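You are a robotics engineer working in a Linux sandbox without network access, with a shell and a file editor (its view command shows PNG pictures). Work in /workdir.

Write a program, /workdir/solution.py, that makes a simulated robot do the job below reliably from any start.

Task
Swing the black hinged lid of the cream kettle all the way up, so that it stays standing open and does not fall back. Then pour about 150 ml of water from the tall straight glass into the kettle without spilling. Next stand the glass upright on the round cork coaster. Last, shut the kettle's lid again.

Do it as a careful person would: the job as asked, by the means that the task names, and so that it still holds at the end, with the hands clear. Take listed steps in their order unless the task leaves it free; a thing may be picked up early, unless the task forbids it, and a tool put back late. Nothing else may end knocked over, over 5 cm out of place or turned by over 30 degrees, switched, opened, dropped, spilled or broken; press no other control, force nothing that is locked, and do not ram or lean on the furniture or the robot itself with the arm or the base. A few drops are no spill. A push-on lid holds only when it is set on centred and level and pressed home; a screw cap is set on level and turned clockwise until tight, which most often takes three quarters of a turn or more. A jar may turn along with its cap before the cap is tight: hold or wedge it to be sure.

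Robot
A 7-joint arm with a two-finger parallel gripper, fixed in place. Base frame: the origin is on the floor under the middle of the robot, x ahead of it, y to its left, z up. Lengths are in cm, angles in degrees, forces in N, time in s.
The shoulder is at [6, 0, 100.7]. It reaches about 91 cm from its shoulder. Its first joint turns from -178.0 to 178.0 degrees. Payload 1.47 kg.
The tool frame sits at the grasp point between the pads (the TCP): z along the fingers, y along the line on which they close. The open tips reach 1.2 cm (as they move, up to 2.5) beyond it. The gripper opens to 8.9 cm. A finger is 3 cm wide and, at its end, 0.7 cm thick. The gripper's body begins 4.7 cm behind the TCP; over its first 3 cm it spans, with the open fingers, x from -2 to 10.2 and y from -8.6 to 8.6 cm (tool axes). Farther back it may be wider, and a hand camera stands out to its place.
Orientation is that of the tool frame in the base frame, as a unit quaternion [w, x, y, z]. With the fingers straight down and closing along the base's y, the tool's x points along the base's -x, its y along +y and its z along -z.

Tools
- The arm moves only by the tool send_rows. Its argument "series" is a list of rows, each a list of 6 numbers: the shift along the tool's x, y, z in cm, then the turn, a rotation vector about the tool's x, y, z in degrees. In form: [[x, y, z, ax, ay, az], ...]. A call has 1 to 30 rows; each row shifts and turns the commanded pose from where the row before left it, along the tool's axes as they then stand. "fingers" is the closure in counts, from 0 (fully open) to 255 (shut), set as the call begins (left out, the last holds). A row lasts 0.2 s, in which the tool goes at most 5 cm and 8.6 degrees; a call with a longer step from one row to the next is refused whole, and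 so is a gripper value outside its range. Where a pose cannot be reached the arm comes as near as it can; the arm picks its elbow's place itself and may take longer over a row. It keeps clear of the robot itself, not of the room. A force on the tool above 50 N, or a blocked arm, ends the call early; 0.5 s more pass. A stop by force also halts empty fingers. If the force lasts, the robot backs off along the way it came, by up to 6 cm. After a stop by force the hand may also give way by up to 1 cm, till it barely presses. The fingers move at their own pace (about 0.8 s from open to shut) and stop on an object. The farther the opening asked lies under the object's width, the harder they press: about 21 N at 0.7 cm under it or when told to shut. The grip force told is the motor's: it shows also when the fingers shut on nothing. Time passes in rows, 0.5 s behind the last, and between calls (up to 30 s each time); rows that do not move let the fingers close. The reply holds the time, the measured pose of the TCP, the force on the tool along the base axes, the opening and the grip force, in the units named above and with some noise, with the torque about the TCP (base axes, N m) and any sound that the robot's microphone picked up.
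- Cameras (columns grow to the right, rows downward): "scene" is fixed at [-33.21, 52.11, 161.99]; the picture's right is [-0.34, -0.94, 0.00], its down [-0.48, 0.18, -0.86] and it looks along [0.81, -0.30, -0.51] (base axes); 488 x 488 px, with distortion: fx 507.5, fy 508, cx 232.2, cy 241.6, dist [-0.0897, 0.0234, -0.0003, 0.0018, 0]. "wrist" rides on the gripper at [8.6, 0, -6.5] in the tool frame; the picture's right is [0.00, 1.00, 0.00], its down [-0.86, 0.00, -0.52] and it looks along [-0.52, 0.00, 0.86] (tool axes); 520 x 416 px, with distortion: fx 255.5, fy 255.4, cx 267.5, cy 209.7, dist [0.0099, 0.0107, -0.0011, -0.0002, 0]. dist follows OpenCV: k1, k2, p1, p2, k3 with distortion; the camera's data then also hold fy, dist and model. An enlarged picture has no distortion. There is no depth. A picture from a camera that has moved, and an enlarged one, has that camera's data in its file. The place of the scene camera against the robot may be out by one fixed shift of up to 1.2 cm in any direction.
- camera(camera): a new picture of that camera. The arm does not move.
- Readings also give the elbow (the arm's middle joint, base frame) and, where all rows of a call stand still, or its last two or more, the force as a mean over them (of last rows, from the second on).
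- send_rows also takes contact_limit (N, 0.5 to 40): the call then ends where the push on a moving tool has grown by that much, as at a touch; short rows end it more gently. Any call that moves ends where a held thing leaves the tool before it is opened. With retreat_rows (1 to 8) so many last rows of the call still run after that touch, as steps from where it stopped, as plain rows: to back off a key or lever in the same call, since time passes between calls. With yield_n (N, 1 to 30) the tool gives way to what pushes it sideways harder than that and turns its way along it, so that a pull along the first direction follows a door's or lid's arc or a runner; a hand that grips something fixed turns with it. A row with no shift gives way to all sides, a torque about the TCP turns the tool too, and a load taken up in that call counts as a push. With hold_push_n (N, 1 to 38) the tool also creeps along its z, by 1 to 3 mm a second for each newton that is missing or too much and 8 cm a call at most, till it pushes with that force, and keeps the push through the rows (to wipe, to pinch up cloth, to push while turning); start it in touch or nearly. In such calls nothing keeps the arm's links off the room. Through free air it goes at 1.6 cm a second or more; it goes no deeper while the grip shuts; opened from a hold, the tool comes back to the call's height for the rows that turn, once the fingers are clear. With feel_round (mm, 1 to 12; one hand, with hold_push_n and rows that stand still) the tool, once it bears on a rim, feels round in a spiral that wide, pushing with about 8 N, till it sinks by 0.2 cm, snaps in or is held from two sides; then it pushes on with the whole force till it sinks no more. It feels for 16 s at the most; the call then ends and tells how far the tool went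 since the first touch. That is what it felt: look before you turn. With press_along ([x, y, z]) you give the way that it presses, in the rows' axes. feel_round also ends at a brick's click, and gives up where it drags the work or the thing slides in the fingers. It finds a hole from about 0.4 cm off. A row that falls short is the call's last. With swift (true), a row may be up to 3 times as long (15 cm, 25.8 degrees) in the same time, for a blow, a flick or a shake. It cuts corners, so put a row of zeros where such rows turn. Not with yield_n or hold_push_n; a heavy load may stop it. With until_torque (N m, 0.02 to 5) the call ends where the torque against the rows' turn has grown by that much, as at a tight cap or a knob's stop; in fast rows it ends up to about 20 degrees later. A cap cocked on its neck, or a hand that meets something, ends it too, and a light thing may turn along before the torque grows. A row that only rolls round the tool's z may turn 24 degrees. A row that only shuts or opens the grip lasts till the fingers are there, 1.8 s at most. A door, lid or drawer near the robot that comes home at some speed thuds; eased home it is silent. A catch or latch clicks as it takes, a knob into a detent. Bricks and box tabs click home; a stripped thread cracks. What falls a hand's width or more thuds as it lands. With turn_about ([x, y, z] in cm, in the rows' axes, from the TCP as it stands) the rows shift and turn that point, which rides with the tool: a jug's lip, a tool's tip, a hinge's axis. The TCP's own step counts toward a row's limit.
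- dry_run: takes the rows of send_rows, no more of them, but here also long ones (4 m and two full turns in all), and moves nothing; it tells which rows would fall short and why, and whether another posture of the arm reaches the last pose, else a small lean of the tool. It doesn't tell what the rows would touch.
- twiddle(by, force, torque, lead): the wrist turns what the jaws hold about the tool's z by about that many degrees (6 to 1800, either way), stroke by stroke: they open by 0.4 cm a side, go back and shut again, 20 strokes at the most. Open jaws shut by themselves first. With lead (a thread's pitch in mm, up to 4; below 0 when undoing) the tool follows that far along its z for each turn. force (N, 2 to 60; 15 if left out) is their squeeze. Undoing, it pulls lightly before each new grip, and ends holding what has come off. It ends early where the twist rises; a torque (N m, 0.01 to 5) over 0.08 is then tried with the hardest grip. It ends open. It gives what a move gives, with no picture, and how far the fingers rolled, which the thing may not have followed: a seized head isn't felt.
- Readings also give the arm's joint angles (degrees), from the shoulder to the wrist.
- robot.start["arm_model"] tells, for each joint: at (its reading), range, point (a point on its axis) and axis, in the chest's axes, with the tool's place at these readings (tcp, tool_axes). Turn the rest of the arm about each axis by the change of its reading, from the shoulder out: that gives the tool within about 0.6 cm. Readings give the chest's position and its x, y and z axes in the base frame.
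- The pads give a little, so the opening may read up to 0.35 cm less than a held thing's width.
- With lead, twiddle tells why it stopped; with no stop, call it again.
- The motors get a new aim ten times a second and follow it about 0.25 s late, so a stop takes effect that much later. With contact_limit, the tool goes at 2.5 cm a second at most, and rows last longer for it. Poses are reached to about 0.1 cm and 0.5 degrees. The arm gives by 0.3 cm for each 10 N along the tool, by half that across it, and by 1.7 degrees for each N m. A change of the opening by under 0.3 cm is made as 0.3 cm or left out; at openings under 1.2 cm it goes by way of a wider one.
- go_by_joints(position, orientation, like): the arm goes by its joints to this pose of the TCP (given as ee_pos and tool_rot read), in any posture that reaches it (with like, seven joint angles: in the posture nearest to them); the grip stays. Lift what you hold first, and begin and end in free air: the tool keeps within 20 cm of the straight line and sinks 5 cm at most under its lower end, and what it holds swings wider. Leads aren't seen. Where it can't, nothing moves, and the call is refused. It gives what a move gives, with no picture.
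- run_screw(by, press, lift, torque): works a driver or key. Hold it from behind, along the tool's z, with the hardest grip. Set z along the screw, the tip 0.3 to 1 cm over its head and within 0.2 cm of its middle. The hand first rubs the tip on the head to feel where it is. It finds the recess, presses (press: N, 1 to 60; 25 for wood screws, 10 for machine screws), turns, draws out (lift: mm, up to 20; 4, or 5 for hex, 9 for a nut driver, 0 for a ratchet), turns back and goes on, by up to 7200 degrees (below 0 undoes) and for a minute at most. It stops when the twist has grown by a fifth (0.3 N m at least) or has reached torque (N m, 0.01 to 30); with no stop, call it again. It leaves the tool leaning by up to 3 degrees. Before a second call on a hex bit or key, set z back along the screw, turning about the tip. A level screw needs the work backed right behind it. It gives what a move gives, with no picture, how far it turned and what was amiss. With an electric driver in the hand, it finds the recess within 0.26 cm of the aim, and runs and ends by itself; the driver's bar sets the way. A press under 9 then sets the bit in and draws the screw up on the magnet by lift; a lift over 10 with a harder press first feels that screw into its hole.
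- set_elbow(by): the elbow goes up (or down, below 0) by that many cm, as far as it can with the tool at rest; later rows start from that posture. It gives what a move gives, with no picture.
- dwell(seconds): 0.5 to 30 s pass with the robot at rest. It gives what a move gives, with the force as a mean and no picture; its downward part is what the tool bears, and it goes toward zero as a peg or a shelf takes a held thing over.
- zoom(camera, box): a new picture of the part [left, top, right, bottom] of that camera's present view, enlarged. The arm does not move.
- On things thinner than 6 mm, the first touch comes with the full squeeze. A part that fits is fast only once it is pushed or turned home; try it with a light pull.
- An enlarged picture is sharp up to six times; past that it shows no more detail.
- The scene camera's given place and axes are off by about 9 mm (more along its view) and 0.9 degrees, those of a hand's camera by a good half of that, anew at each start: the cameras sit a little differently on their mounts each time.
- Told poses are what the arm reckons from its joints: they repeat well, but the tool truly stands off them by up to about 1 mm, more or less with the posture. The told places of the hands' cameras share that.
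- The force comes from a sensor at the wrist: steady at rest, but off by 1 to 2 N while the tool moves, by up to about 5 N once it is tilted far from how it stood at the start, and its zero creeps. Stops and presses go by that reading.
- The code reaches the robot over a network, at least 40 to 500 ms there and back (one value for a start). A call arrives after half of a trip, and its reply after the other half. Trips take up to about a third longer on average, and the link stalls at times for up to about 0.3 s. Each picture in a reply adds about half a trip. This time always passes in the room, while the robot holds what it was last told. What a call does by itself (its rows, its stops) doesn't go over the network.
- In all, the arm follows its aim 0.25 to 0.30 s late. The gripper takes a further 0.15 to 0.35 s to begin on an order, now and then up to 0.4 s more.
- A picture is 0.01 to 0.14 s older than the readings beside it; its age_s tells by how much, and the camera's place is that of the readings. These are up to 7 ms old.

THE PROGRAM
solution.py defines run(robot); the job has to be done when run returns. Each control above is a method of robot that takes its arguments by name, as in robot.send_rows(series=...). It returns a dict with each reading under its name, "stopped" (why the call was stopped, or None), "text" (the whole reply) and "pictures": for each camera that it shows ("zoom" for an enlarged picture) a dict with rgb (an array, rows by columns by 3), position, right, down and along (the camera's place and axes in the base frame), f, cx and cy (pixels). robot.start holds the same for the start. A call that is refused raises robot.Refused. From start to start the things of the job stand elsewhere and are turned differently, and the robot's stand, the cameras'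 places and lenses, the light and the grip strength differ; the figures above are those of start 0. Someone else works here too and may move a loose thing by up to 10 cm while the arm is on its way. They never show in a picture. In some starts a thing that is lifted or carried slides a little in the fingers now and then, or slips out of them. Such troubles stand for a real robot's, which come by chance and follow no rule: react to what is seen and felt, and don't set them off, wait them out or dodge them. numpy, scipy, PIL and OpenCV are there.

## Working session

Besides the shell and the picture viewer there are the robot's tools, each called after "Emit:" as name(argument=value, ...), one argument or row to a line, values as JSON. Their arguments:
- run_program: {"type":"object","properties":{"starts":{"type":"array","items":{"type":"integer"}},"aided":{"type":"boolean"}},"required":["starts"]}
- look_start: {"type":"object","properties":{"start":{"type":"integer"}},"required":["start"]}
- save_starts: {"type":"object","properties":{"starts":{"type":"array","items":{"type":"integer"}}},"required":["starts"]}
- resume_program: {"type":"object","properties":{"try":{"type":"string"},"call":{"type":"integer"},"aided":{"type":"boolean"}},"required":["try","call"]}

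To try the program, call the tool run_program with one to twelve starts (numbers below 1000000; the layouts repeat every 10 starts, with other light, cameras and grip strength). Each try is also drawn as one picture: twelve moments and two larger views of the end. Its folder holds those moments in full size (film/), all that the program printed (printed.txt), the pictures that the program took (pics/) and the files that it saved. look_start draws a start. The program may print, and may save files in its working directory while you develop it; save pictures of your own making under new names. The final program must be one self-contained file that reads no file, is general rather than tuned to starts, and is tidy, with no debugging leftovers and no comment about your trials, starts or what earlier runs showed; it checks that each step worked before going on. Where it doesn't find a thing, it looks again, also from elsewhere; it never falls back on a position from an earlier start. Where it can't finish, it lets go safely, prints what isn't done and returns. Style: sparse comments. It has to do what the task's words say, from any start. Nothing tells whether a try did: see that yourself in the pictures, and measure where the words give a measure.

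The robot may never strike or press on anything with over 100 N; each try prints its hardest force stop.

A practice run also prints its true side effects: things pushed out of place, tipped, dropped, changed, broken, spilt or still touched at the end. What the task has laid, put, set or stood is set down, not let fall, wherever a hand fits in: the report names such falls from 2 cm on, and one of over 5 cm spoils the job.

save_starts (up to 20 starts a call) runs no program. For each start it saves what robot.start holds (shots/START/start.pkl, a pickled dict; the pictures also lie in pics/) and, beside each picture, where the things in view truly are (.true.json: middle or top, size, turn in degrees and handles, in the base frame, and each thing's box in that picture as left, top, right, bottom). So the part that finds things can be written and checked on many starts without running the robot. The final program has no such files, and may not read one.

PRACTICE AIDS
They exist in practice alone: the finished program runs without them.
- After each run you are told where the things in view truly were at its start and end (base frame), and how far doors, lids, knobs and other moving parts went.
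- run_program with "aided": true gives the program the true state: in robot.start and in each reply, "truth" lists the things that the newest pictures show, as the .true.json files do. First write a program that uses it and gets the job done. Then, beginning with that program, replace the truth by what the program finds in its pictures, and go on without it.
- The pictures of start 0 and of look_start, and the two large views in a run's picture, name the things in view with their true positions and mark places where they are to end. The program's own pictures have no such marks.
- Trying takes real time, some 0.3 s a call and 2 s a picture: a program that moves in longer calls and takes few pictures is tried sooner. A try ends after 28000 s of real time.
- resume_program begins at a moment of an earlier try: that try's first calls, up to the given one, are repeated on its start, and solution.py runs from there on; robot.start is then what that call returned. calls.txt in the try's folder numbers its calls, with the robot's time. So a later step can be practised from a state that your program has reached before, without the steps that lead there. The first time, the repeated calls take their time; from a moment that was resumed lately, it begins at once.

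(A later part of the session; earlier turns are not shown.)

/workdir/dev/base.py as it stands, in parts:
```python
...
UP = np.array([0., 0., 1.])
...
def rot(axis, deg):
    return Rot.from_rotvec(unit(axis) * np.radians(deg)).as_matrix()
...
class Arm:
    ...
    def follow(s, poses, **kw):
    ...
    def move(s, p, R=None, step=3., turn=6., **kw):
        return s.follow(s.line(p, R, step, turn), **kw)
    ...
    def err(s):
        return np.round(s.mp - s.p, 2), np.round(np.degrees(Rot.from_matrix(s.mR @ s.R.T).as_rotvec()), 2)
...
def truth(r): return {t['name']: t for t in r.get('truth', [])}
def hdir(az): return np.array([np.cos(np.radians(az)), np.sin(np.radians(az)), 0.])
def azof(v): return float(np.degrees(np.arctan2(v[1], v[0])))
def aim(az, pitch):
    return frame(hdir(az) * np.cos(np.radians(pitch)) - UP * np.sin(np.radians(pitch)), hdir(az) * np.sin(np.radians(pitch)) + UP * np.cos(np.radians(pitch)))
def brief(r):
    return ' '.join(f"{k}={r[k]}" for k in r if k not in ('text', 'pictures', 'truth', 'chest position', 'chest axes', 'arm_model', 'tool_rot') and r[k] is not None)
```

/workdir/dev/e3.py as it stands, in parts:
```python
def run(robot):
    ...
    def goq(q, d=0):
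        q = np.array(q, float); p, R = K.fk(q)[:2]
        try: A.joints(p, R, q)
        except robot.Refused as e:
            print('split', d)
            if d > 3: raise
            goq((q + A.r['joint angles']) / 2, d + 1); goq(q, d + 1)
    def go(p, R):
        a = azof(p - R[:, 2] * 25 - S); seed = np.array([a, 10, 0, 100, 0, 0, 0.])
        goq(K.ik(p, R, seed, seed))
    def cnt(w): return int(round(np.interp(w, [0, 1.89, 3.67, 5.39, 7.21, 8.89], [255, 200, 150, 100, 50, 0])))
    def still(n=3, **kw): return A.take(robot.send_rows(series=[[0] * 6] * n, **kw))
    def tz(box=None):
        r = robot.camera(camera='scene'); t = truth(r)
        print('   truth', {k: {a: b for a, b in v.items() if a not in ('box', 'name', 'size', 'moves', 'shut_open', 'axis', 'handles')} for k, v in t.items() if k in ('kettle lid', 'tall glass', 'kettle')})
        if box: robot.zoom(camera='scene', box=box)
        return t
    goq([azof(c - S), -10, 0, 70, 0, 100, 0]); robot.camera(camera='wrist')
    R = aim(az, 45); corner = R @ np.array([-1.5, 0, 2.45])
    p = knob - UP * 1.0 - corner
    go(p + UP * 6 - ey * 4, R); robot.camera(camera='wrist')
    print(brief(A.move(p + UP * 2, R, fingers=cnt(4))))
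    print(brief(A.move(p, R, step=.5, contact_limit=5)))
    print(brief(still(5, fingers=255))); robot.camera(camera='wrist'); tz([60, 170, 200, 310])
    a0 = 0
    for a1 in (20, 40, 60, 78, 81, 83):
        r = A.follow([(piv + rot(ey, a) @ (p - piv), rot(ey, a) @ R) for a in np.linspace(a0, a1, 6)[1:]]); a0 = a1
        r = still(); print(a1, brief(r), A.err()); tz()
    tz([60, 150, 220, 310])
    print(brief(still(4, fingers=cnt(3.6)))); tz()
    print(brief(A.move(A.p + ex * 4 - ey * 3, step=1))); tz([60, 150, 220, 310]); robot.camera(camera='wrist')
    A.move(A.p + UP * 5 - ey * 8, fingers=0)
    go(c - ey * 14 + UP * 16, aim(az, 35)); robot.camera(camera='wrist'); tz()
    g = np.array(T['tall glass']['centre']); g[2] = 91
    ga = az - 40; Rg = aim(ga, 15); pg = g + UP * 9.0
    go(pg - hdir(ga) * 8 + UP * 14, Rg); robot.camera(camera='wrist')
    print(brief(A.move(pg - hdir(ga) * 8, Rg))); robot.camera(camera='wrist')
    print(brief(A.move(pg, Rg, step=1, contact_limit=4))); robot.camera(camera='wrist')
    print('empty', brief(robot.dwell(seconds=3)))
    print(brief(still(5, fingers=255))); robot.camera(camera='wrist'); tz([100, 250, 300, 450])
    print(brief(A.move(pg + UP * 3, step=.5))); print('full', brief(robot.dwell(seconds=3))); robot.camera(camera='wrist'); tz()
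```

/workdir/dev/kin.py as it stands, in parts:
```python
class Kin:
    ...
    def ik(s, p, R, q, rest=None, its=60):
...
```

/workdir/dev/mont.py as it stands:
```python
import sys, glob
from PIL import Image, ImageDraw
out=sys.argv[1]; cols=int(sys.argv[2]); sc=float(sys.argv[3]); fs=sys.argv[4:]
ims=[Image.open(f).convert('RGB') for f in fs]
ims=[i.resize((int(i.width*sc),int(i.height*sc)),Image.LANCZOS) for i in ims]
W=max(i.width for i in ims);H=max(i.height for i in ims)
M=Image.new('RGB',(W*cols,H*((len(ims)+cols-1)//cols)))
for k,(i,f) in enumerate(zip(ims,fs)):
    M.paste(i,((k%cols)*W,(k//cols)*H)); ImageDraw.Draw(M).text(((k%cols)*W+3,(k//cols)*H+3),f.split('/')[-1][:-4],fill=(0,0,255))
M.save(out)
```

View /workdir/pics/a.png

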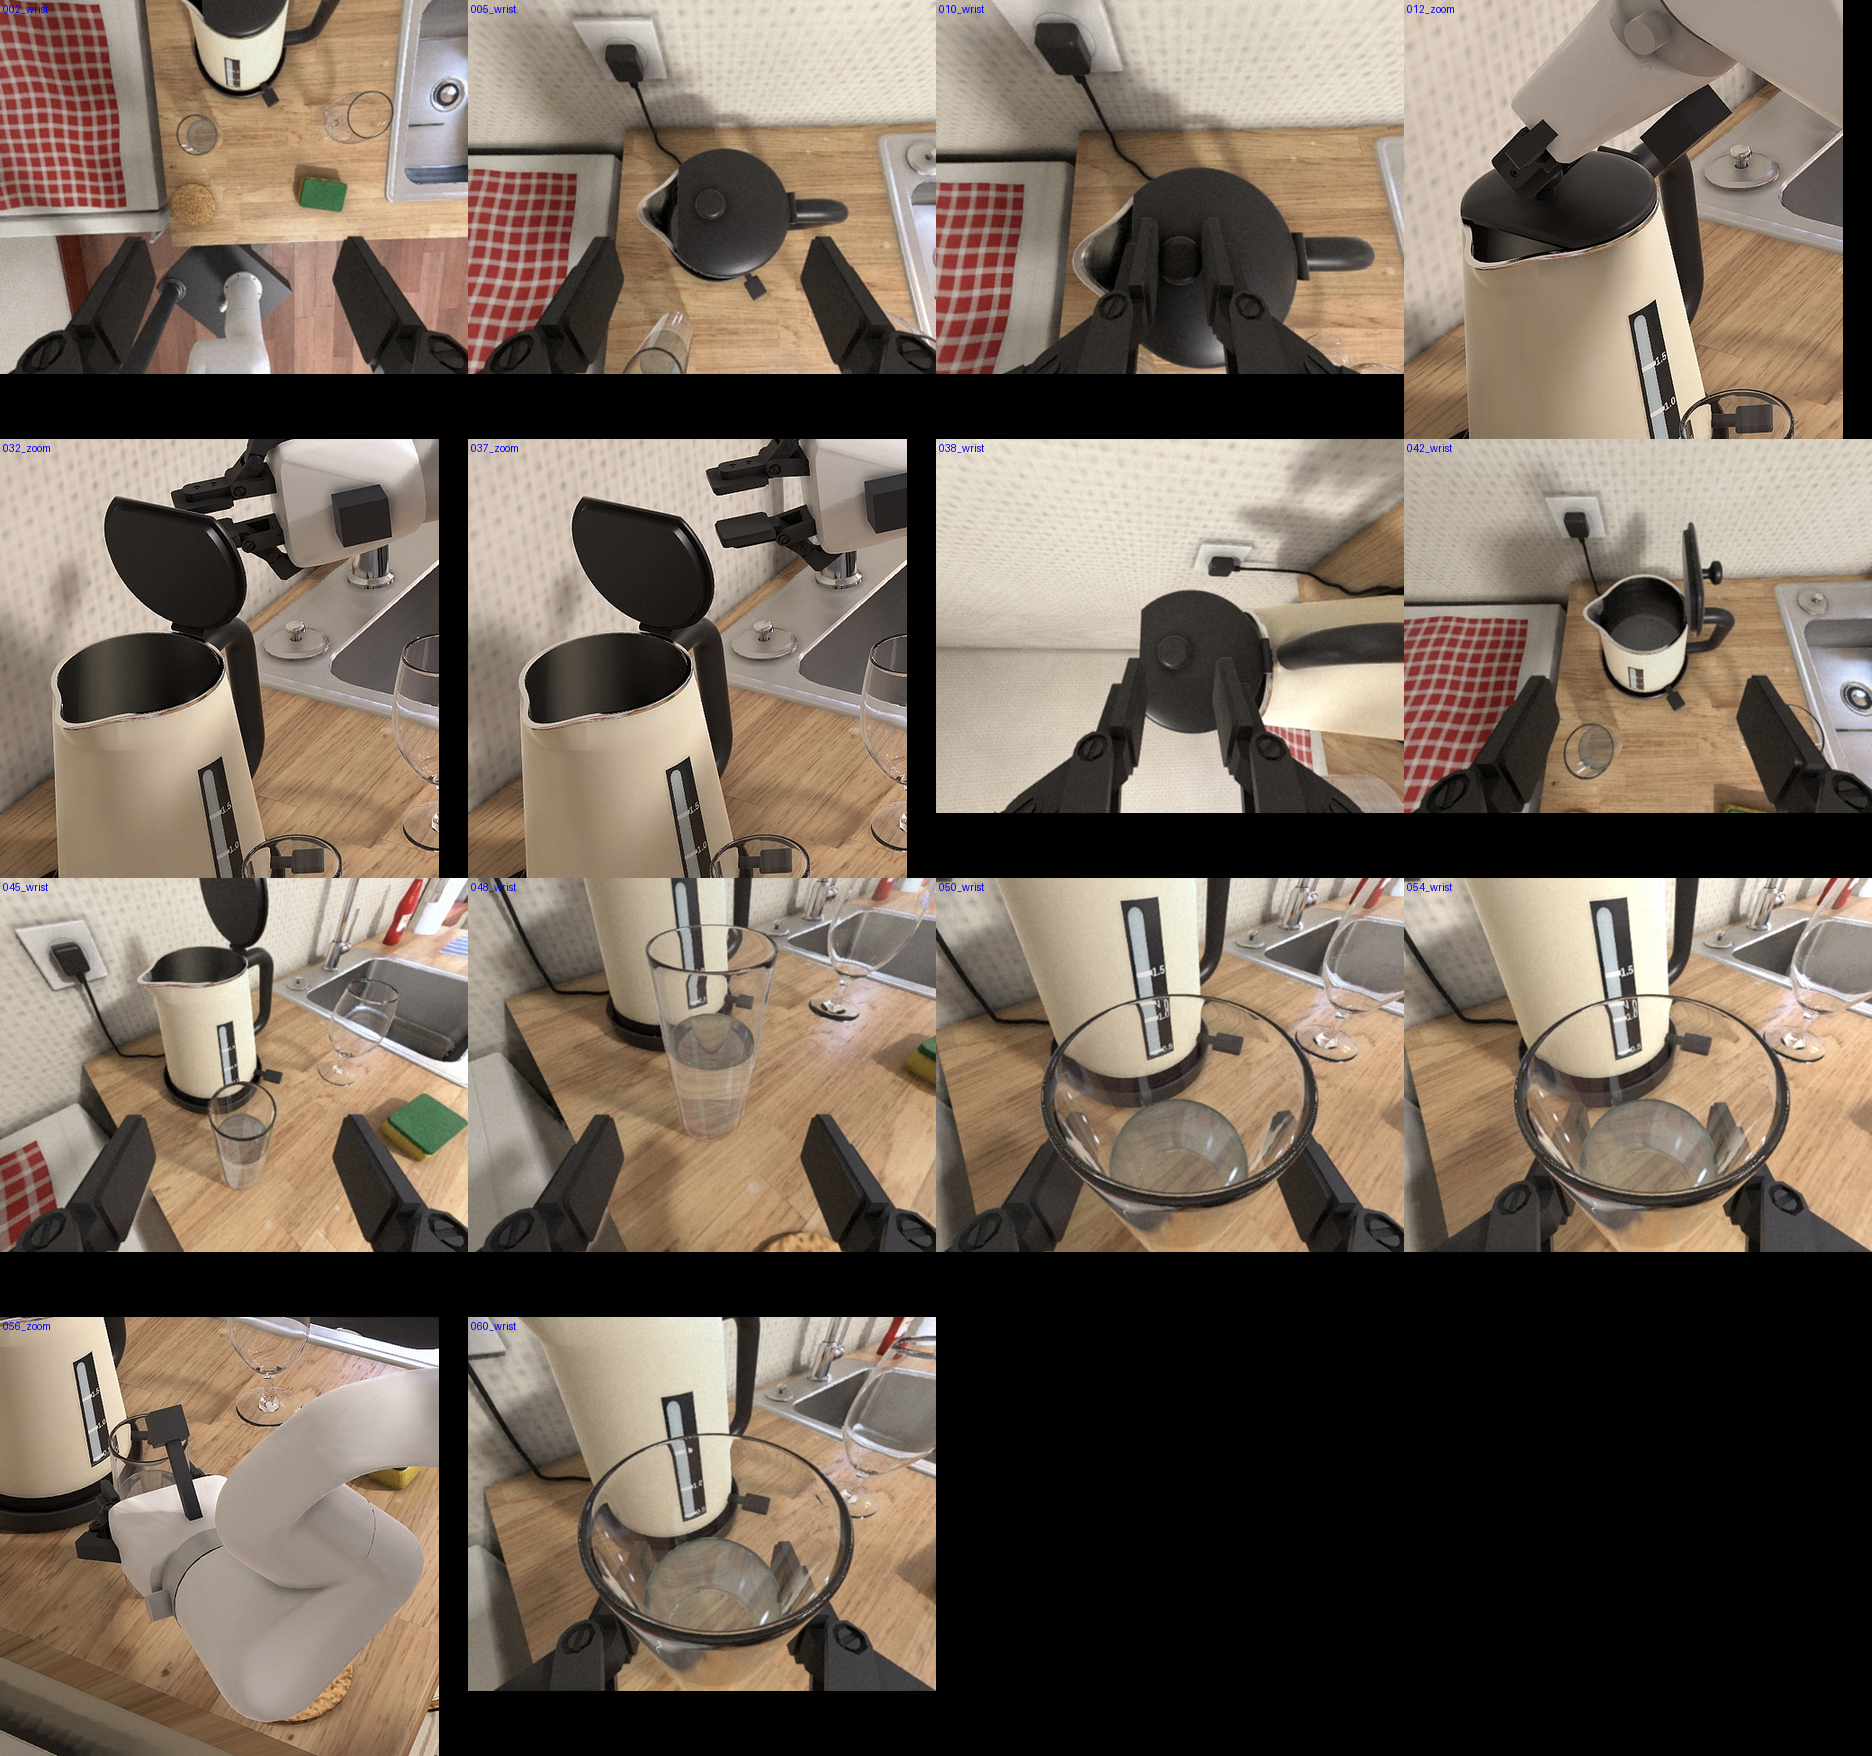

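```bash
cd /workdir
cat > dev/t2.py <<'EOF'
exec(open('dev/base.py').read()); exec(open('dev/kin.py').read())
import json
np.set_printoptions(precision=0, suppress=True, linewidth=200)
def load(s):
    d=pickle.load(open(f'shots/{s}/start.pkl','rb')); T={}
    for c in ['scene','wrist']:
      for th in json.load(open(f'shots/{s}/pics/000_{c}.true.json'))['things']: T.setdefault(th['name'],th)
    return d,T
if __name__=='__main__':
  S=np.array([6,0,0.])
  for s,name in [(0,'tall glass'),(0,'coaster'),(9,'tall glass'),(9,'coaster'),(3,'coaster'),(6,'tall glass')]:
    d,T=load(s); K=Kin(d)
    g=np.array(T[name].get('centre',T[name].get('top'))); g[2]=99
    print(s,name,np.linalg.norm((g-S)[:2]))
    for off in (-90,-70,-50,-30,0,30,60):
        az=azof(g-S)+off; R=aim(az,20); out=[]
        for p in (g,g-hdir(az)*7,g+UP*20):
            a=azof(p-R[:,2]*25-S); rel=(az-a+180)%360-180
            seed=np.array([a,15,0,135,-rel,-60,0.]); q=K.ik(p,R,seed,seed); out.append(q)
        print('  ',off,*out)
EOF
python3 dev/t2.py
```

```text
0 tall glass 49.163502723056666
   -90 None None None
   -70 [ 78.  38.   3.  96. 109. -84. -45.] [ 86.  41.   3.  91. 114. -89. -45.] None
   -50 [ 80.  24.   3. 121.  94. -70. -37.] [ 90.  23.   2. 122. 102. -75. -36.] [ 77.  11.   5.  96. 106. -76. -76.]
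   -30 [ 77.  11.   2. 143.  70. -59. -26.] [ 89.   7.   3. 149.  80. -64. -25.] [ 81.  -6.   0. 116. 101. -56. -79.]
   0 [ 51.  -1.  -0. 162.  -0. -51.   0.] [ 51. -13.  -0. 175.  -0. -52.   0.] [ 51. -31.  -0. 148.   0.  -6.  -0.]
   30 [ 25.  11.  -3. 143. -70. -59.  26.] [ 14.   7.  -3. 149. -80. -64.  25.] [  22.   -6.   -0.  116. -101.  -56.   79.]
   60 [  23.   31.   -3.  109. -103.  -77.   42.] [  14.   32.   -3.  108. -109.  -82.   40.] [  27.   20.   -6.   84. -108.  -86.   77.]
0 coaster 35.52365409132343
   -90 None None None
   -70 [101.  20.   1. 129. 117. -83. -29.] [110.  24.   1. 122. 124. -88. -29.] None
   -50 [105.   8.   2. 147. 103. -74. -25.] [119.  10.   1. 145. 114. -79. -24.] [105. -11.  -1. 123. 109. -85. -68.]
   -30 [104.  -6.   4. 166.  84. -66. -21.] [124.  -7.   3. 167. 102. -73. -20.] [111. -27.  -3. 136. 104. -72. -77.]
   0 None None [ 62. -68.  -0. 165.   0.  13.  -0.]
   30 [ 20.  -6.  -4. 166. -84. -66.  21.] [  -0.   -7.   -3.  167. -102.  -73.   20.] [  13.  -27.    3.  136. -104.  -72.   77.]
   60 [  20.   14.   -1.  138. -110.  -78.   28.] [   9.   17.   -1.  133. -120.  -83.   27.] [  21.   -3.    1.  115. -112.  -91.   66.]
9 tall glass 28.461377338421276
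   -90 [ 76.  22.  -0. 126. 133. -91. -24.] None None
   -70 [ 85.  13.   0. 141. 123. -84. -23.] [ 95.  18.  -0. 133. 132. -89. -23.] None
   -50 [ 93.   1.   2. 157. 113. -77. -21.] [108.   5.   0. 152. 125. -82. -19.] None
   -30 [ 97. -14.   4. 174. 100. -71. -21.] [121. -10.   2. 171. 121. -79. -18.] [ 98. -37.  -2. 142. 108. -85. -76.]
   0 None None [ 37. -90.   0. 169.   0.  31.   0.]
   30 [ -22.  -14.   -4.  174. -100.  -71.   21.] [ -46.  -10.   -2.  171. -121.  -79.   18.] [ -24.  -37.    2.  142. -108.  -85.   76.]
   60 [ -14.    7.   -1.  149. -118.  -80.   22.] [ -26.   12.   -0.  142. -129.  -85.   21.] None
9 coaster 51.237193521893836
   -90 None None None
   -70 [ 53.  41.   4.  89. 108. -84. -48.] [ 61.  44.   4.  85. 113. -90. -48.] None
   -50 [ 56.  27.   3. 116.  94. -69. -40.] [ 65.  26.   3. 118. 101. -74. -38.] [ 52.  15.   7.  91. 105. -76. -78.]
   -30 [ 54.  14.   2. 139.  69. -58. -27.] [ 64.   9.   3. 146.  78. -63. -26.] [ 54.  -2.   2. 111. 101. -54. -80.]
   0 [ 29.   2.   0. 158.   0. -50.  -0.] [ 29.  -9.   0. 171.   0. -52.  -0.] [ 29. -27.   0. 144.   0.  -8.   0.]
   30 [  4.  14.  -2. 139. -69. -58.  27.] [ -6.   9.  -3. 146. -78. -63.  26.] [   3.   -2.   -2.  112. -101.  -54.   80.]
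   60 [   2.   34.   -4.  103. -102.  -77.   44.] [  -6.   34.   -3.  103. -108.  -82.   43.] [   6.   24.   -7.   78. -107.  -86.   79.]
3 coaster 28.67821472825671
   -90 [ 95.  22.  -0. 125. 133. -91. -25.] None None
   -70 [104.  13.   0. 141. 123. -84. -23.] [113.  18.  -0. 133. 132. -89. -23.] None
   -50 [111.   2.   2. 157. 112. -77. -21.] [126.   6.   0. 152. 125. -82. -20.] None
   -30 [115. -13.   4. 174. 100. -71. -21.] [139. -10.   2. 171. 120. -79. -18.] [117. -37.  -2. 142. 108. -84. -76.]
   0 None None [ 56. -89.   0. 169.  -0.  31.   0.]
   30 [  -3.  -14.   -4.  174. -100.  -71.   21.] [ -27.  -10.   -2.  171. -120.  -79.   18.] [  -4.  -37.    2.  142. -108.  -84.   76.]
   60 [   5.    7.   -1.  149. -118.  -80.   22.] [  -7.   12.   -0.  142. -128.  -85.   21.] None
6 tall glass 56.57251983074468
   -90 None None None
   -70 [ 85.  52.   6.  68. 106. -86. -59.] [ 92.  55.   5.  63. 110. -92. -59.] None
   -50 [ 86.  34.   5. 102.  93. -69. -47.] [ 95.  32.   4. 106.  99. -74. -44.] [ 81.  26.  12.  74. 103. -77. -84.]
   -30 [ 86.  21.   1. 127.  69. -55. -32.] [ 94.  15.   2. 136.  75. -60. -30.] [ 79.   7.   9. 100. 101. -53. -84.]
   0 [ 63.  10.  -0. 147.  -0. -47.   0.] [ 63.  -0.  -0. 161.  -0. -51.   0.] [ 63. -16.  -0. 135.  -0.  -9.  -0.]
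   30 [ 41.  21.  -1. 127. -69. -55.  32.] [ 33.  15.  -2. 136. -75. -60.  30.] [  47.    7.   -9.  100. -101.  -53.   84.]
   60 [  41.   43.   -6.   87. -101.  -77.   53.] [  33.   42.   -5.   87. -105.  -82.   51.] [  44.   39.  -11.   52. -103.  -88.   90.]
```

```bash
cd /workdir; python3 - <<'EOF'
s=open('dev/e3.py').read()
i=s.index("    def tz("); head=s[:i]
body='''    goq([azof(c - S), -10, 0, 70, 0, 100, 0])
    R = aim(az, 45); corner = R @ np.array([-1.5, 0, 2.45])
    p = knob - UP * 1.0 - corner
    go(p + UP * 6 - ey * 4, R)
    A.move(p + UP * 2, R, fingers=cnt(4)); A.move(p, R, step=.5, contact_limit=5); still(5, fingers=255)
    A.follow([(piv + rot(ey, a) @ (p - piv), rot(ey, a) @ R) for a in np.linspace(0, 82, 21)[1:]])
    still(4, fingers=cnt(3.6)); A.move(A.p + ex * 4 - ey * 3, step=1); A.move(A.p + UP * 5 - ey * 8, fingers=0)
    g = np.array(T['tall glass']['centre']); g[2] = 91
    ga = azof(g - S) - 30; Rg = aim(ga, 20); pg = g + UP * 8.0
    A.move(c - ey * 16 + UP * 10, aim(az, 20)); print(brief(A.r))
    ph = pg - hdir(ga) * 8 + UP * 12
    seed = np.array([azof(g - S) + 30, 10, 0, 140, 70, -60, -25.]); goq(K.ik(ph, Rg, seed, seed)); print(brief(A.r)); robot.camera(camera='wrist')
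    print(brief(A.move(pg - hdir(ga) * 8, Rg))); robot.camera(camera='wrist')
    print(brief(A.move(pg, Rg, step=1, contact_limit=4)))
    W = lambda n, t=3: print(n, robot.dwell(seconds=t)['text'].replace('\\n', ' ').split('width')[0].split('tool_rot')[0][:8], (lambda r: (r['mean force'], r['wrist_torque'], r['joint angles'], r['width']))(robot.dwell(seconds=t)))
    def W(n, t=3):
        r = robot.dwell(seconds=t); print(n, r['t'], r['mean force'], r['wrist_torque'], np.round(r['joint angles']), r['width'])
    W('empty'); still(5, fingers=255); robot.camera(camera='wrist')
    A.move(pg + UP * 4, step=.5); W('full'); robot.zoom(camera='wrist', box=[130, 180, 400, 396])
    G = Rg.T  # glass axes in the tool
    def pose(th, lipx=-2.5):
        Q = rot(ey, th); u = Q @ UP; lz = 112.2 + np.interp(th, [0, 45, 80, 90], [16, 9, 4.2, 3.5])
        lip = c * [1, 1, 0] + ex * (lipx - np.interp(th, [0, 35], [4, 0])) + UP * lz
        return lip - 3.15 * (Q @ ex) - 7 * u, Q @ aim(az, 20)
    print(brief(A.move(c - ex * 10 - ey * 12 + UP * 9, aim(az, 20), step=1.5, turn=3)))
    print(brief(A.move(*pose(0), step=1.5))); W('upright', 5); robot.camera(camera='wrist')
    th = 0
    for t1 in (40, 50, 55, 60, 64, 68, 70, 72):
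        A.follow([pose(t) for t in np.linspace(th, t1, int((t1 - th) / (3 if t1 < 45 else .7)) + 2)[1:]]); th = t1
        robot.camera(camera='wrist')
        if t1 in (50, 64, 72): robot.zoom(camera='scene', box=[20, 130, 200, 310])
        W(t1, 2); W(t1, 2); print(A.err(), truth(robot.camera(camera='scene')).get('tall glass'))
    A.follow([pose(t) for t in np.linspace(th, 0, 25)[1:]]); W('upright', 5); robot.camera(camera='wrist'); robot.zoom(camera='wrist', box=[130, 180, 400, 396])
    A.move(c - ex * 10 - ey * 12 + UP * 9, aim(az, 20), step=1.5, turn=3); robot.camera(camera='wrist')
    A.move(pg + UP * 4, Rg, step=1.5, turn=3); W('rest'); W('rest')
    print(brief(A.move(pg - UP * .5, step=.3, contact_limit=2))); still(5, fingers=0); W('empty')
    A.move(pg - hdir(ga) * 8, Rg); robot.camera(camera='wrist'); robot.zoom(camera='scene', box=[120, 290, 220, 390])
'''
open('dev/e4.py','w').write(head+body)
EOF
cat dev/base.py dev/kin.py dev/e4.py > solution.py
```

```text
(no output)
```

Emit:
run_program(
  starts=[0],
  aided=true,
)

```text
start 0: the program ran to its end; ended at 172 s after 83 calls; force stops 0; side effects: none; picture: runs/006_start0/film.png
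truly, at the start (base frame, cm): kettle lid middle [54.0, 44.8, 112.5], turned to -0.0 degrees (shut 0.0, open 82.0); tall glass middle [36.7, 38.4, 98.5], turned 17.0 degrees; kettle middle [56.0, 42.8, 102.4], turned -45.0 degrees; coaster top [22.8, 31.3, 91.6], turned 143.0 degrees
truly, at the end (base frame, cm): kettle lid middle [54.0, 44.9, 112.5], turned to -0.0 degrees (shut 0.0, open 82.0); tall glass middle [36.7, 38.3, 98.5], turned 17.0 degrees; kettle middle [55.9, 42.9, 102.4], turned -45.0 degrees; coaster middle [22.8, 31.3, 91.3], turned 143.0 degrees; kettle switch middle [50.7, 34.4, 94.8], turned to 0.0 degrees (shut 0.0, open 14.0); kettle base middle [53.7, 45.0, 92.1], turned -45.0 degrees; top sink unit drawer middle [45.6, 28.8, 77.9], slid to 0.0 (shut 0.0, open 47.5); sponge middle [44.4, 11.9, 92.6]; used goblet middle [56.1, 21.4, 99.5], turned -135.0 degrees; second sink unit drawer middle [45.6, 28.8, 63.6], slid to 0.0 (shut 0.0, open 47.5); kettle base cord middle [58.3, 62.0, 95.6]; kettle base plug middle [59.2, 66.3, 110.0], turned -45.0 degrees; tea towel middle [11.2, 73.5, 85.1], its own corners [[-19.7, 71.6, 85.1], [8.4, 43.4, 85.1], [41.2, 75.3, 85.1], [13.2, 103.5, 85.3]], 100% lying open
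truly, parts that move: kettle lid turns from 0 (shut) to 82 (open) degrees: -0 at the start, -0 to 81.9 on the way, -0 at the end; kettle switch turns from 0 (shut) to 14 (open) degrees: 0 at the start, 0 to 0 on the way, 0 at the end; top sink unit drawer slides from 0 (shut) to 475 (open) mm: 0 at the start, 0 to 0 on the way, 0 at the end; tap spout turns from 0 (shut) to 60 (open) degrees: 0 at the start, 0 to 0 on the way, 0 at the end; second sink unit drawer slides from 0 (shut) to 475 (open) mm: 0 at the start, 0 to 0 on the way, 0 at the end
2. -103.] 6.12
(array([ 0.01, -0.04, -0.08]), array([-0.37,  0.02, -0.04])) {'name': 'tall glass', 'centre': [46.6, 52.4, 118.0], 'size': [6.4, 6.2, 15.0], 'yaw': 43.0, 'tilt': 64, 'foot_top_z': [111.7, 124.3]}
68 113.6 [-0.37, 0.0, -5.2] [0.03, -0.1, -0.07] [ -19.   17.   78.   98.  153.    4. -101.] 6.12
68 116.4 [-0.37, 0.0, -5.17] [0.02, -0.09, -0.07] [ -19.   17.   78.   98.  153.    4. -101.] 6.12
(array([ 0.  , -0.02, -0.07]), array([-0.27, -0.12,  0.1 ])) {'name': 'tall glass', 'centre': [46.6, 52.4, 118.0], 'size': [6.4, 6.2, 15.0], 'yaw': 43.0, 'tilt': 68, 'foot_top_z': [112.1, 124.0]}
70 121.5 [-0.3, -0.02, -4.88] [0.03, -0.1, -0.02] [ -20.   18.   79.   99.  154.    5. -100.] 6.12
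70 124.3 [-0.3, -0.04, -4.86] [0.04, -0.1, -0.06] [ -20.   18.   79.   99.  154.    5. -100.] 6.12
(array([ 0.02, -0.01, -0.1 ]), array([-0.17, -0.11, -0.05])) {'name': 'tall glass', 'centre': [46.6, 52.4, 118.0], 'size': [6.4, 6.2, 15.0], 'yaw': 43.0, 'tilt': 70, 'foot_top_z': [112.3, 123.7]}
72 129.8 [-0.4, -0.03, -4.66] [0.01, -0.09, -0.07] [-21.  18.  80. 100. 154.   6. -99.] 6.12
72 132.6 [-0.43, -0.03, -4.56] [0.02, -0.09, -0.09] [-21.  18.  80. 100. 154.   6. -99.] 6.12
(array([-0.04, -0.02, -0.07]), array([0.03, 0.15, 0.03])) {'name': 'tall glass', 'centre': [46.6, 52.3, 118.0], 'size': [6.4, 6.2, 15.0], 'yaw': 43.0, 'tilt': 72, 'foot_top_z': [112.6, 123.5]}
upright 144.4 [-1.47, 1.2, -4.64] [0.05, -0.04, -0.02] [  35.   15.   35.   82.  118.  -30. -120.] 6.12
rest 156.0 [-0.12, -0.03, -4.33] [0.05, -0.03, 0.02] [ 40.   7.  41. 140.  76. -60. -38.] 6.12
rest 159.8 [-0.09, -0.05, -4.3] [0.04, -0.04, -0.01] [ 40.   7.  41. 140.  76. -60. -38.] 6.12
STOPPED stopped in row 15: the force on the tool changed by as much as was asked; the commanded pose now lies on the row's line, as far along as the tool got
stopped=stopped in row 15: the force on the tool changed by as much as was asked; the commanded pose now lies on the row's line, as far along as the tool got t=163.6 ee_pos=[36.7, 38.34, 99.1] wrist_force=[-0.2, 0.2, -3.7] wrist_torque=[0.06, -0.1, -0.02] width=6.12 grasp_force=20.8 joint angles=[41.4, 14.2, 40.1, 142.0, 68.9, -65.9, -30.5] elbow=[12.09, 9.9, 128.1] joints allow a turn about the tool's z of=[220.0, -140.0] stopped in row 15=the force on the tool changed by as much as was asked; the commanded pose now lies on the row's line, as far along as the tool got
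empty 169.9 [0.0, -0.05, -0.31] [0.04, -0.04, -0.01] [ 41.  14.  40. 142.  69. -66. -30.] 8.89
```

```bash
cd /workdir; cat runs/006_start0/printed.txt | sed -e "s/joints allow.*z of=//; s/elbow=[^]]*]//; s/'name.*'yaw'//;" | grep -v array | head -22 | cut -c1-230; python3 dev/mont.py pics/a.png 5 0.75 $(ls runs/006_start0/pics/*.png | tail -n +3 | grep -v scene)
```

```text
t=26.2 ee_pos=[42.48, 33.73, 122.45] wrist_force=[-0.2, 0.2, -0.4] wrist_torque=[0.06, -0.05, -0.05] width=8.89 grasp_force=0.0 joint angles=[18.9, -33.6, 25.8, 135.9, 64.4, 8.2, -52.3]  [180.0, -230.0]
t=28.6 ee_pos=[29.21, 35.53, 110.98] wrist_force=[-0.2, -0.2, -0.5] wrist_torque=[0.07, -0.07, 0.0] width=8.89 grasp_force=0.1 joint angles=[84.8, -8.8, 8.3, 136.8, 96.5, -62.9, -56.3] 
t=30.7 ee_pos=[29.34, 35.4, 99.03] wrist_force=[-0.1, -0.2, -0.5] wrist_torque=[0.06, -0.07, 0.01] width=8.89 grasp_force=0.1 joint angles=[83.1, 6.5, 10.2, 150.0, 81.6, -65.8, -25.6]  [200.0, -150.0]
t=35.1 ee_pos=[36.76, 38.29, 99.04] wrist_force=[-0.2, -0.1, -0.3] wrist_torque=[0.05, -0.05, -0.01] width=8.89 grasp_force=0.0 joint angles=[75.7, 11.2, 4.3, 142.8, 70.3, -59.4, -26.9]  [200.0, -150.0]
empty 38.9 [-0.18, -0.08, -0.35] [0.06, -0.06, 0.0] [ 76.  11.   4. 143.  70. -59. -27.] 8.89
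full 48.0 [-0.2, -0.13, -5.2] [0.06, -0.07, -0.01] [ 76.   5.   5. 140.  76. -57. -37.] 6.12
t=51.9 ee_pos=[38.47, 43.63, 121.46] wrist_force=[-0.2, -0.4, -5.6] wrist_torque=[0.1, -0.07, 0.0] width=6.12 grasp_force=21.1 joint angles=[79.7, -10.2, -7.4, 110.5, 111.8, -29.2, -105.8]  [330.0, -70.0]
t=54.5 ee_pos=[47.26, 51.72, 121.16] wrist_force=[-0.5, 0.1, -4.9] wrist_torque=[0.04, -0.04, -0.06] width=6.12 grasp_force=21.0 joint angles=[65.2, 13.7, -5.6, 77.3, 143.9, -24.5, -140.0]  [340.0, -50.0]
upright 60.3 [-0.35, -0.07, -5.2] [0.06, -0.05, -0.02] [  65.   14.   -6.   77.  144.  -24. -140.] 6.12
40 67.6 [-0.44, 0.1, -5.25] [-0.01, -0.09, -0.1] [   1.   14.   55.   88.  176.   -9. -146.] 6.12
40 70.4 [-0.44, 0.11, -5.27] [-0.01, -0.09, -0.08] [   1.   14.   55.   88.  176.   -9. -146.] 6.12
50 78.3 [-0.38, -0.09, -5.28] [0.03, -0.1, -0.07] [  -8.   15.   67.   93.  156.   -5. -118.] 6.12
50 81.1 [-0.38, -0.07, -5.31] [0.01, -0.08, -0.03] [  -8.   15.   67.   93.  156.   -5. -118.] 6.12
55 87.4 [-0.29, 0.19, -5.42] [0.02, -0.1, -0.05] [ -11.   15.   71.   94.  154.   -3. -112.] 6.12
55 90.2 [-0.28, 0.16, -5.45] [0.02, -0.1, -0.04] [ -11.   15.   71.   94.  154.   -3. -112.] 6.12
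60 96.2 [-0.33, 0.06, -5.28] [0.03, -0.1, -0.06] [ -15.   16.   75.   96.  155.   -0. -109.] 6.12
60 99.0 [-0.34, 0.01, -5.28] [0.01, -0.09, -0.08] [ -15.   16.   75.   96.  155.   -0. -109.] 6.12
64 105.1 [-0.39, -0.01, -5.29] [0.03, -0.1, -0.04] [ -17.   16.   76.   97.  152.    2. -103.] 6.12
64 107.9 [-0.39, 0.0, -5.3] [0.02, -0.1, -0.06] [ -17.   16.   76.   97.  152.    2. -103.] 6.12
68 113.6 [-0.37, 0.0, -5.2] [0.03, -0.1, -0.07] [ -19.   17.   78.   98.  153.    4. -101.] 6.12
68 116.4 [-0.37, 0.0, -5.17] [0.02, -0.09, -0.07] [ -19.   17.   78.   98.  153.    4. -101.] 6.12
70 121.5 [-0.3, -0.02, -4.88] [0.03, -0.1, -0.02] [ -20.   18.   79.   99.  154.    5. -100.] 6.12
```

View /workdir/pics/a.png

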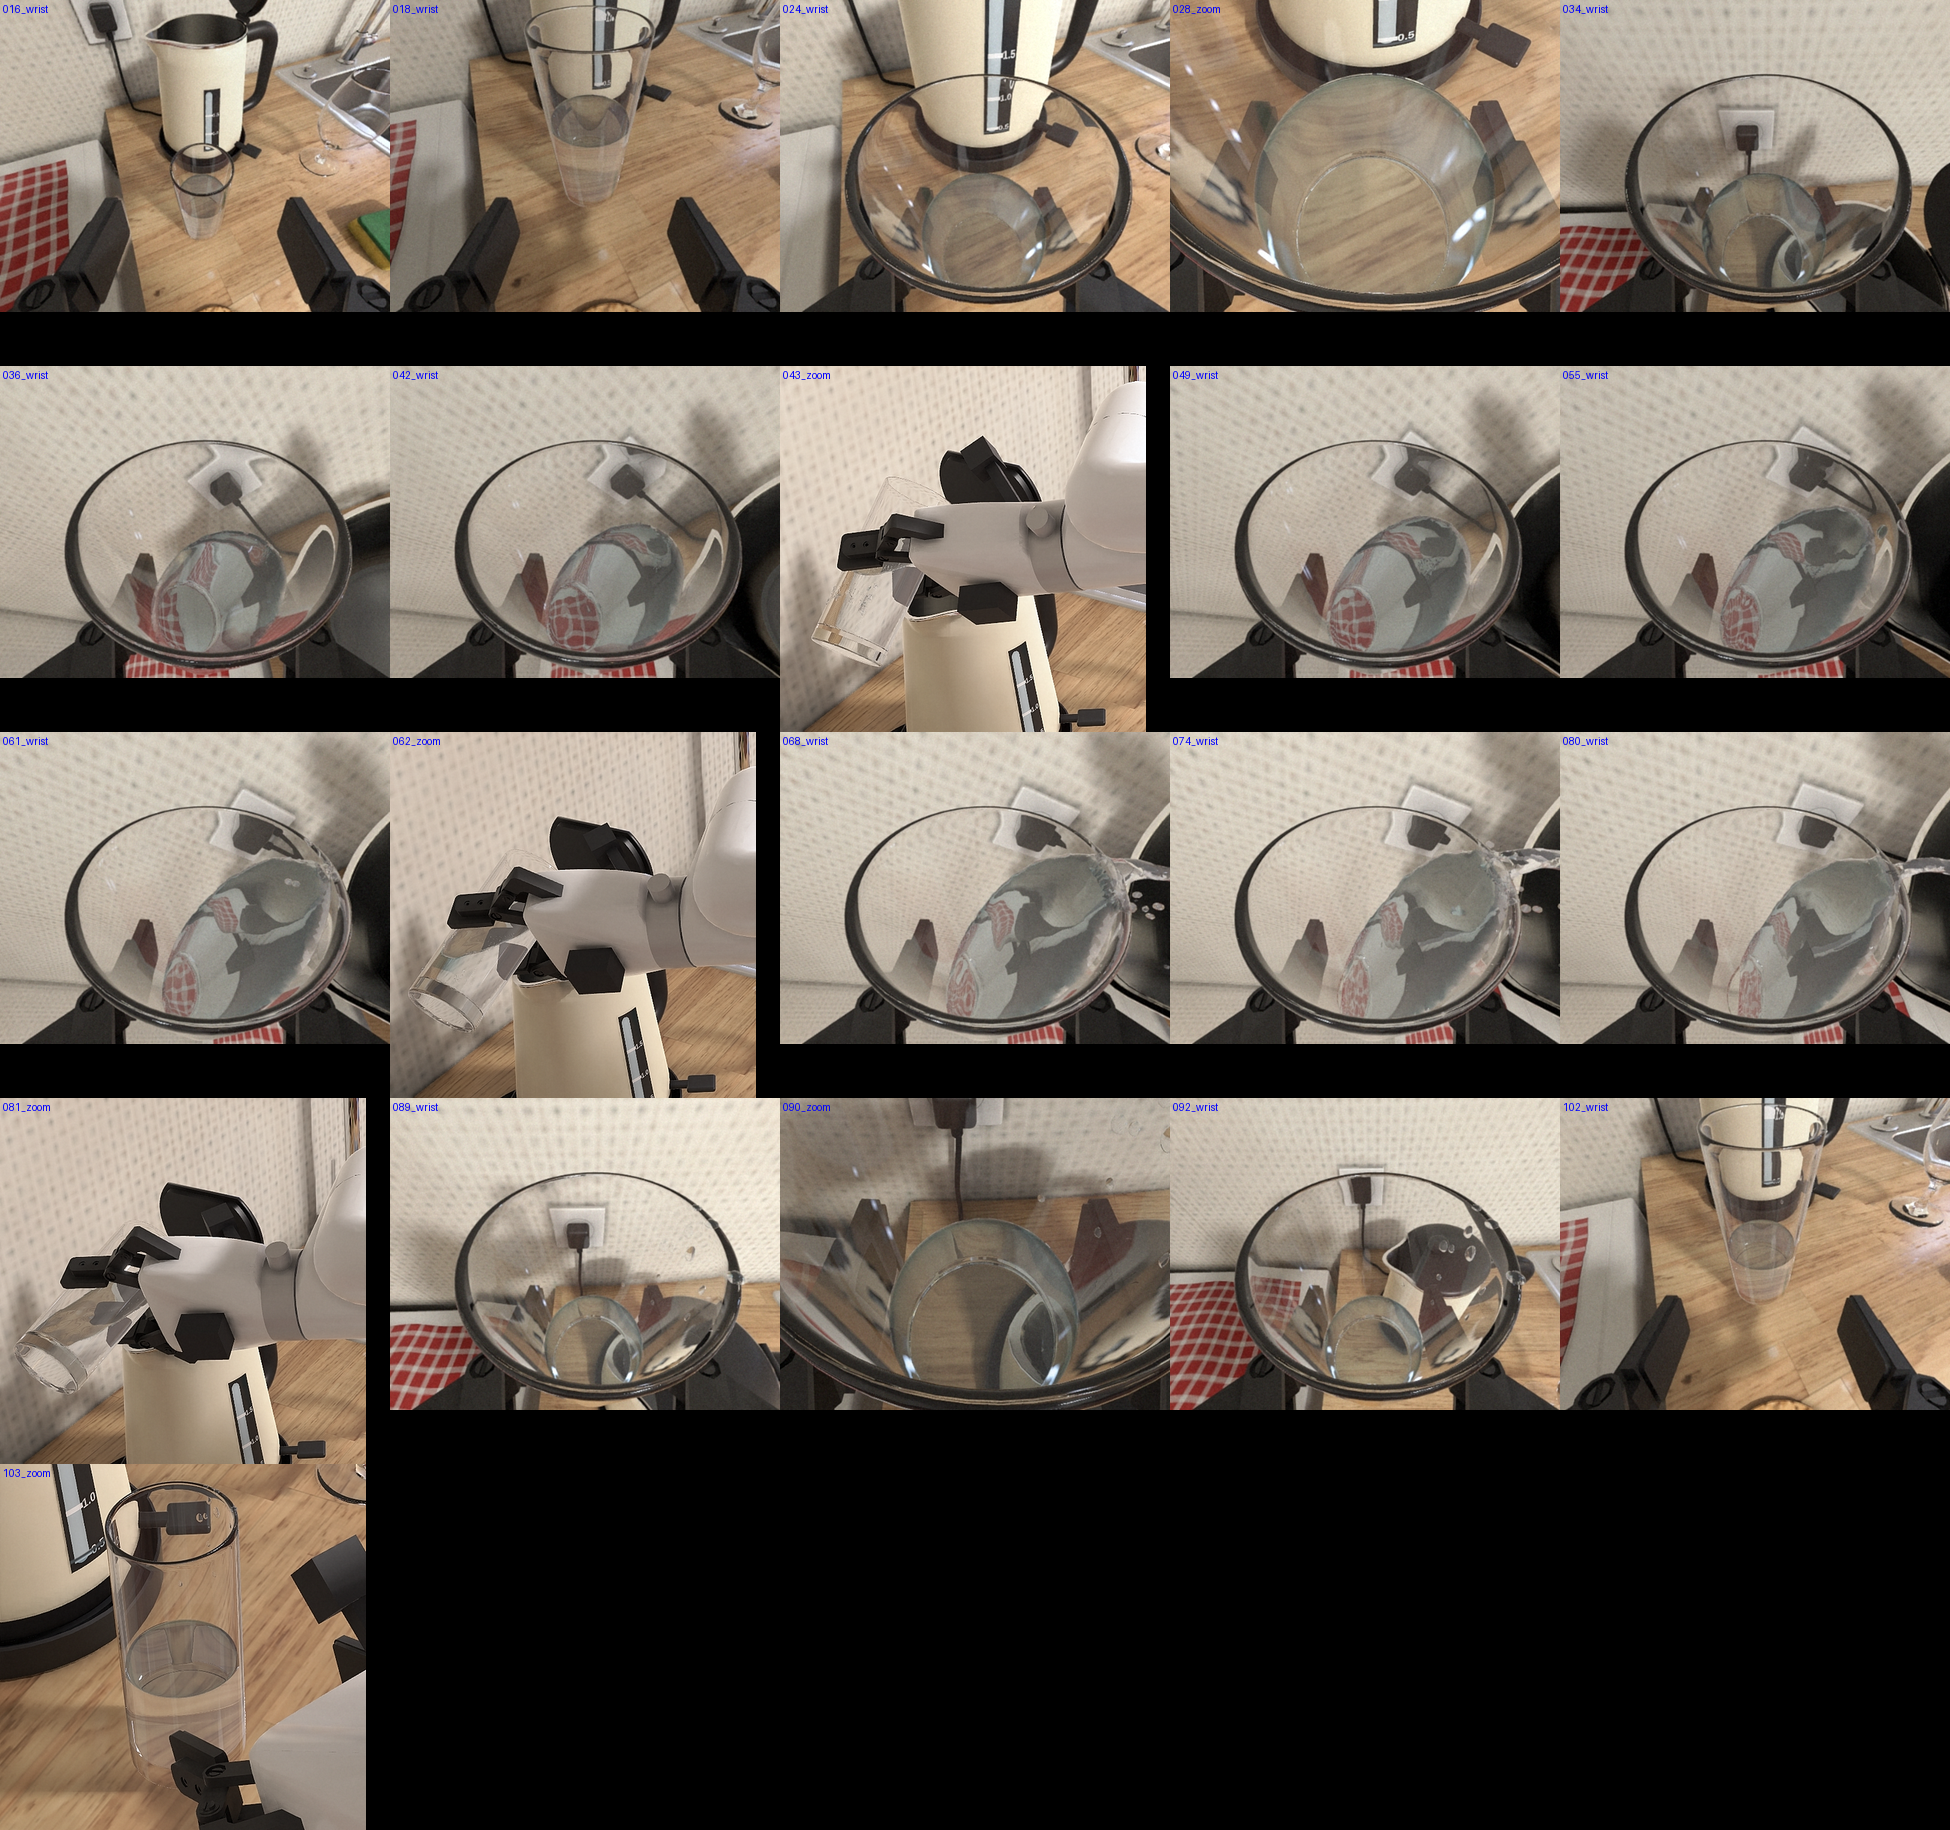

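```bash
cd /workdir; sed -n '62,76p' runs/006_start0/calls.txt | tr '\n' ';'; ls runs/006_start0/film; cat > dev/e5.py <<'EOF'
def run(robot):
    A = Arm(robot)
    c = np.array([54.0, 44.8, 112.5]); ex = hdir(-45); ey = hdir(45); az = 45
    def pose(th, lipx=-2.5):
        Q = rot(ey, th); u = Q @ UP; lz = 112.2 + np.interp(th, [0, 45, 80, 90], [16, 9, 4.2, 3.5])
        lip = c * [1, 1, 0] + ex * (lipx - np.interp(th, [0, 35], [4, 0])) + UP * lz
        return lip - 3.15 * (Q @ ex) - 7 * u, Q @ aim(az, 20)
    A.p, A.R = pose(72)
    for k in range(6):
        r = A.follow([pose(t) for t in np.linspace(72 - 12 * k, 60 - 12 * k, 5)[1:]])
        print(60 - 12 * k, r['wrist_force'], r['joint angles'], A.err(), truth(robot.camera(camera='scene')).get('kettle lid', {}).get('now'))
        robot.zoom(camera='scene', box=[20, 110, 220, 310])
EOF
cat dev/base.py dev/kin.py dev/e5.py > solution.py
```

```text
62 124.5 s camera;63 126.1 s send_rows;64 126.4 s camera;65 126.8 s zoom;66 129.8 s dwell;67 132.6 s dwell;68 132.8 s camera;69 138.6 s send_rows;70 144.4 s dwell;71 144.7 s camera;72 145.1 s zoom;73 147.9 s send_rows;74 148.2 s camera;75 152.2 s send_rows;76 156.0 s dwell;00_0s.png
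01_18s.png
02_35s.png
03_55s.png
04_71s.png
05_81s.png
06_96s.png
07_105s.png
08_117s.png
09_133s.png
10_144s.png
11_172s.png
```

Emit:
resume_program(
  try="runs/006_start0",
  call=68,
  aided=true,
)

```text
start 0: the program ran to its end; ended at 148 s after 18 calls; force stops 0; side effects: highball is still touched; picture: runs/007_start0/film.png
truly, at the start (base frame, cm): kettle lid middle [54.0, 44.8, 112.5], turned to -0.0 degrees (shut 0.0, open 82.0); tall glass middle [36.7, 38.4, 98.5], turned 17.0 degrees; kettle middle [56.0, 42.8, 102.4], turned -45.0 degrees; coaster top [22.8, 31.3, 91.6], turned 143.0 degrees
truly, at the end (base frame, cm): kettle lid middle [58.7, 40.1, 118.3], turned to 81.9 degrees (shut 0.0, open 82.0); tall glass middle [47.1, 51.9, 120.5], turned 40.0 degrees; kettle middle [56.4, 42.3, 102.6], turned -46.0 degrees; coaster top [22.8, 31.3, 91.6], turned 143.0 degrees; kettle base plug middle [59.2, 66.3, 110.0], turned -45.0 degrees; kettle base cord middle [58.3, 62.0, 95.6]; kettle base middle [53.7, 45.0, 92.2], turned -45.0 degrees; kettle switch middle [50.9, 34.1, 94.9], turned to 0.0 degrees (shut 0.0, open 14.0); used goblet middle [56.1, 21.4, 99.5], turned -135.0 degrees; coaster middle [22.8, 31.3, 91.3], turned 143.0 degrees
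truly, parts that move: kettle lid turns from 0 (shut) to 82 (open) degrees: -0 at the start, -0 to 81.9 on the way, 81.9 at the end; kettle switch turns from 0 (shut) to 14 (open) degrees: 0 at the start, 0 to 0 on the way, 0 at the end; top sink unit drawer slides from 0 (shut) to 475 (open) mm: 0 at the start, 0 to 0 on the way, 0 at the end; tap spout turns from 0 (shut) to 60 (open) degrees: 0 at the start, 0 to 0 on the way, 0 at the end; second sink unit drawer slides from 0 (shut) to 475 (open) mm: 0 at the start, 0 to 0 on the way, 0 at the end
60 [-0.3, 0.0, -4.4] [-14.2, 14.8, 73.7, 96.7, 149.6, 0.9, -102.7] (array([ 0.1 ,  0.06, -0.02]), array([ 0.12, -0.21, -0.49])) 81.8
48 [-0.8, 0.3, -4.6] [-5.2, 12.7, 65.2, 93.9, 145.2, -4.6, -106.6] (array([ 0.06, -0.01, -0.1 ]), array([-0.16,  0.1 , -0.72])) 81.8
36 [-0.3, 0.3, -4.5] [3.9, 11.7, 57.1, 91.4, 139.3, -9.8, -110.5] (array([ 0.05, -0.01, -0.02]), array([ 0.02, -0.  , -0.48])) 81.8
24 [-0.3, 0.0, -4.4] [19.4, 11.0, 44.0, 89.1, 130.0, -15.5, -109.8] (array([ 0.05, -0.03, -0.04]), array([-0.06,  0.2 , -0.73])) 81.8
12 [-0.3, 0.6, -5.3] [31.0, 12.5, 35.2, 85.2, 124.6, -22.5, -115.1] (array([ 0.04,  0.12, -0.17]), array([-0.27,  0.23, -0.73])) 81.8
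0 [-2.7, 2.3, -4.7] [34.6, 14.3, 35.1, 82.6, 117.0, -28.7, -119.3] (array([-0.15,  0.27, -0.14]), array([ 0.31,  0.38, -0.35])) 81.9
```

```bash
cd /workdir; python3 dev/mont.py pics/a.png 3 0.8 $(ls runs/007_start0/pics/*zoom.png | tail -n 6)
```

```text
(no output)
```

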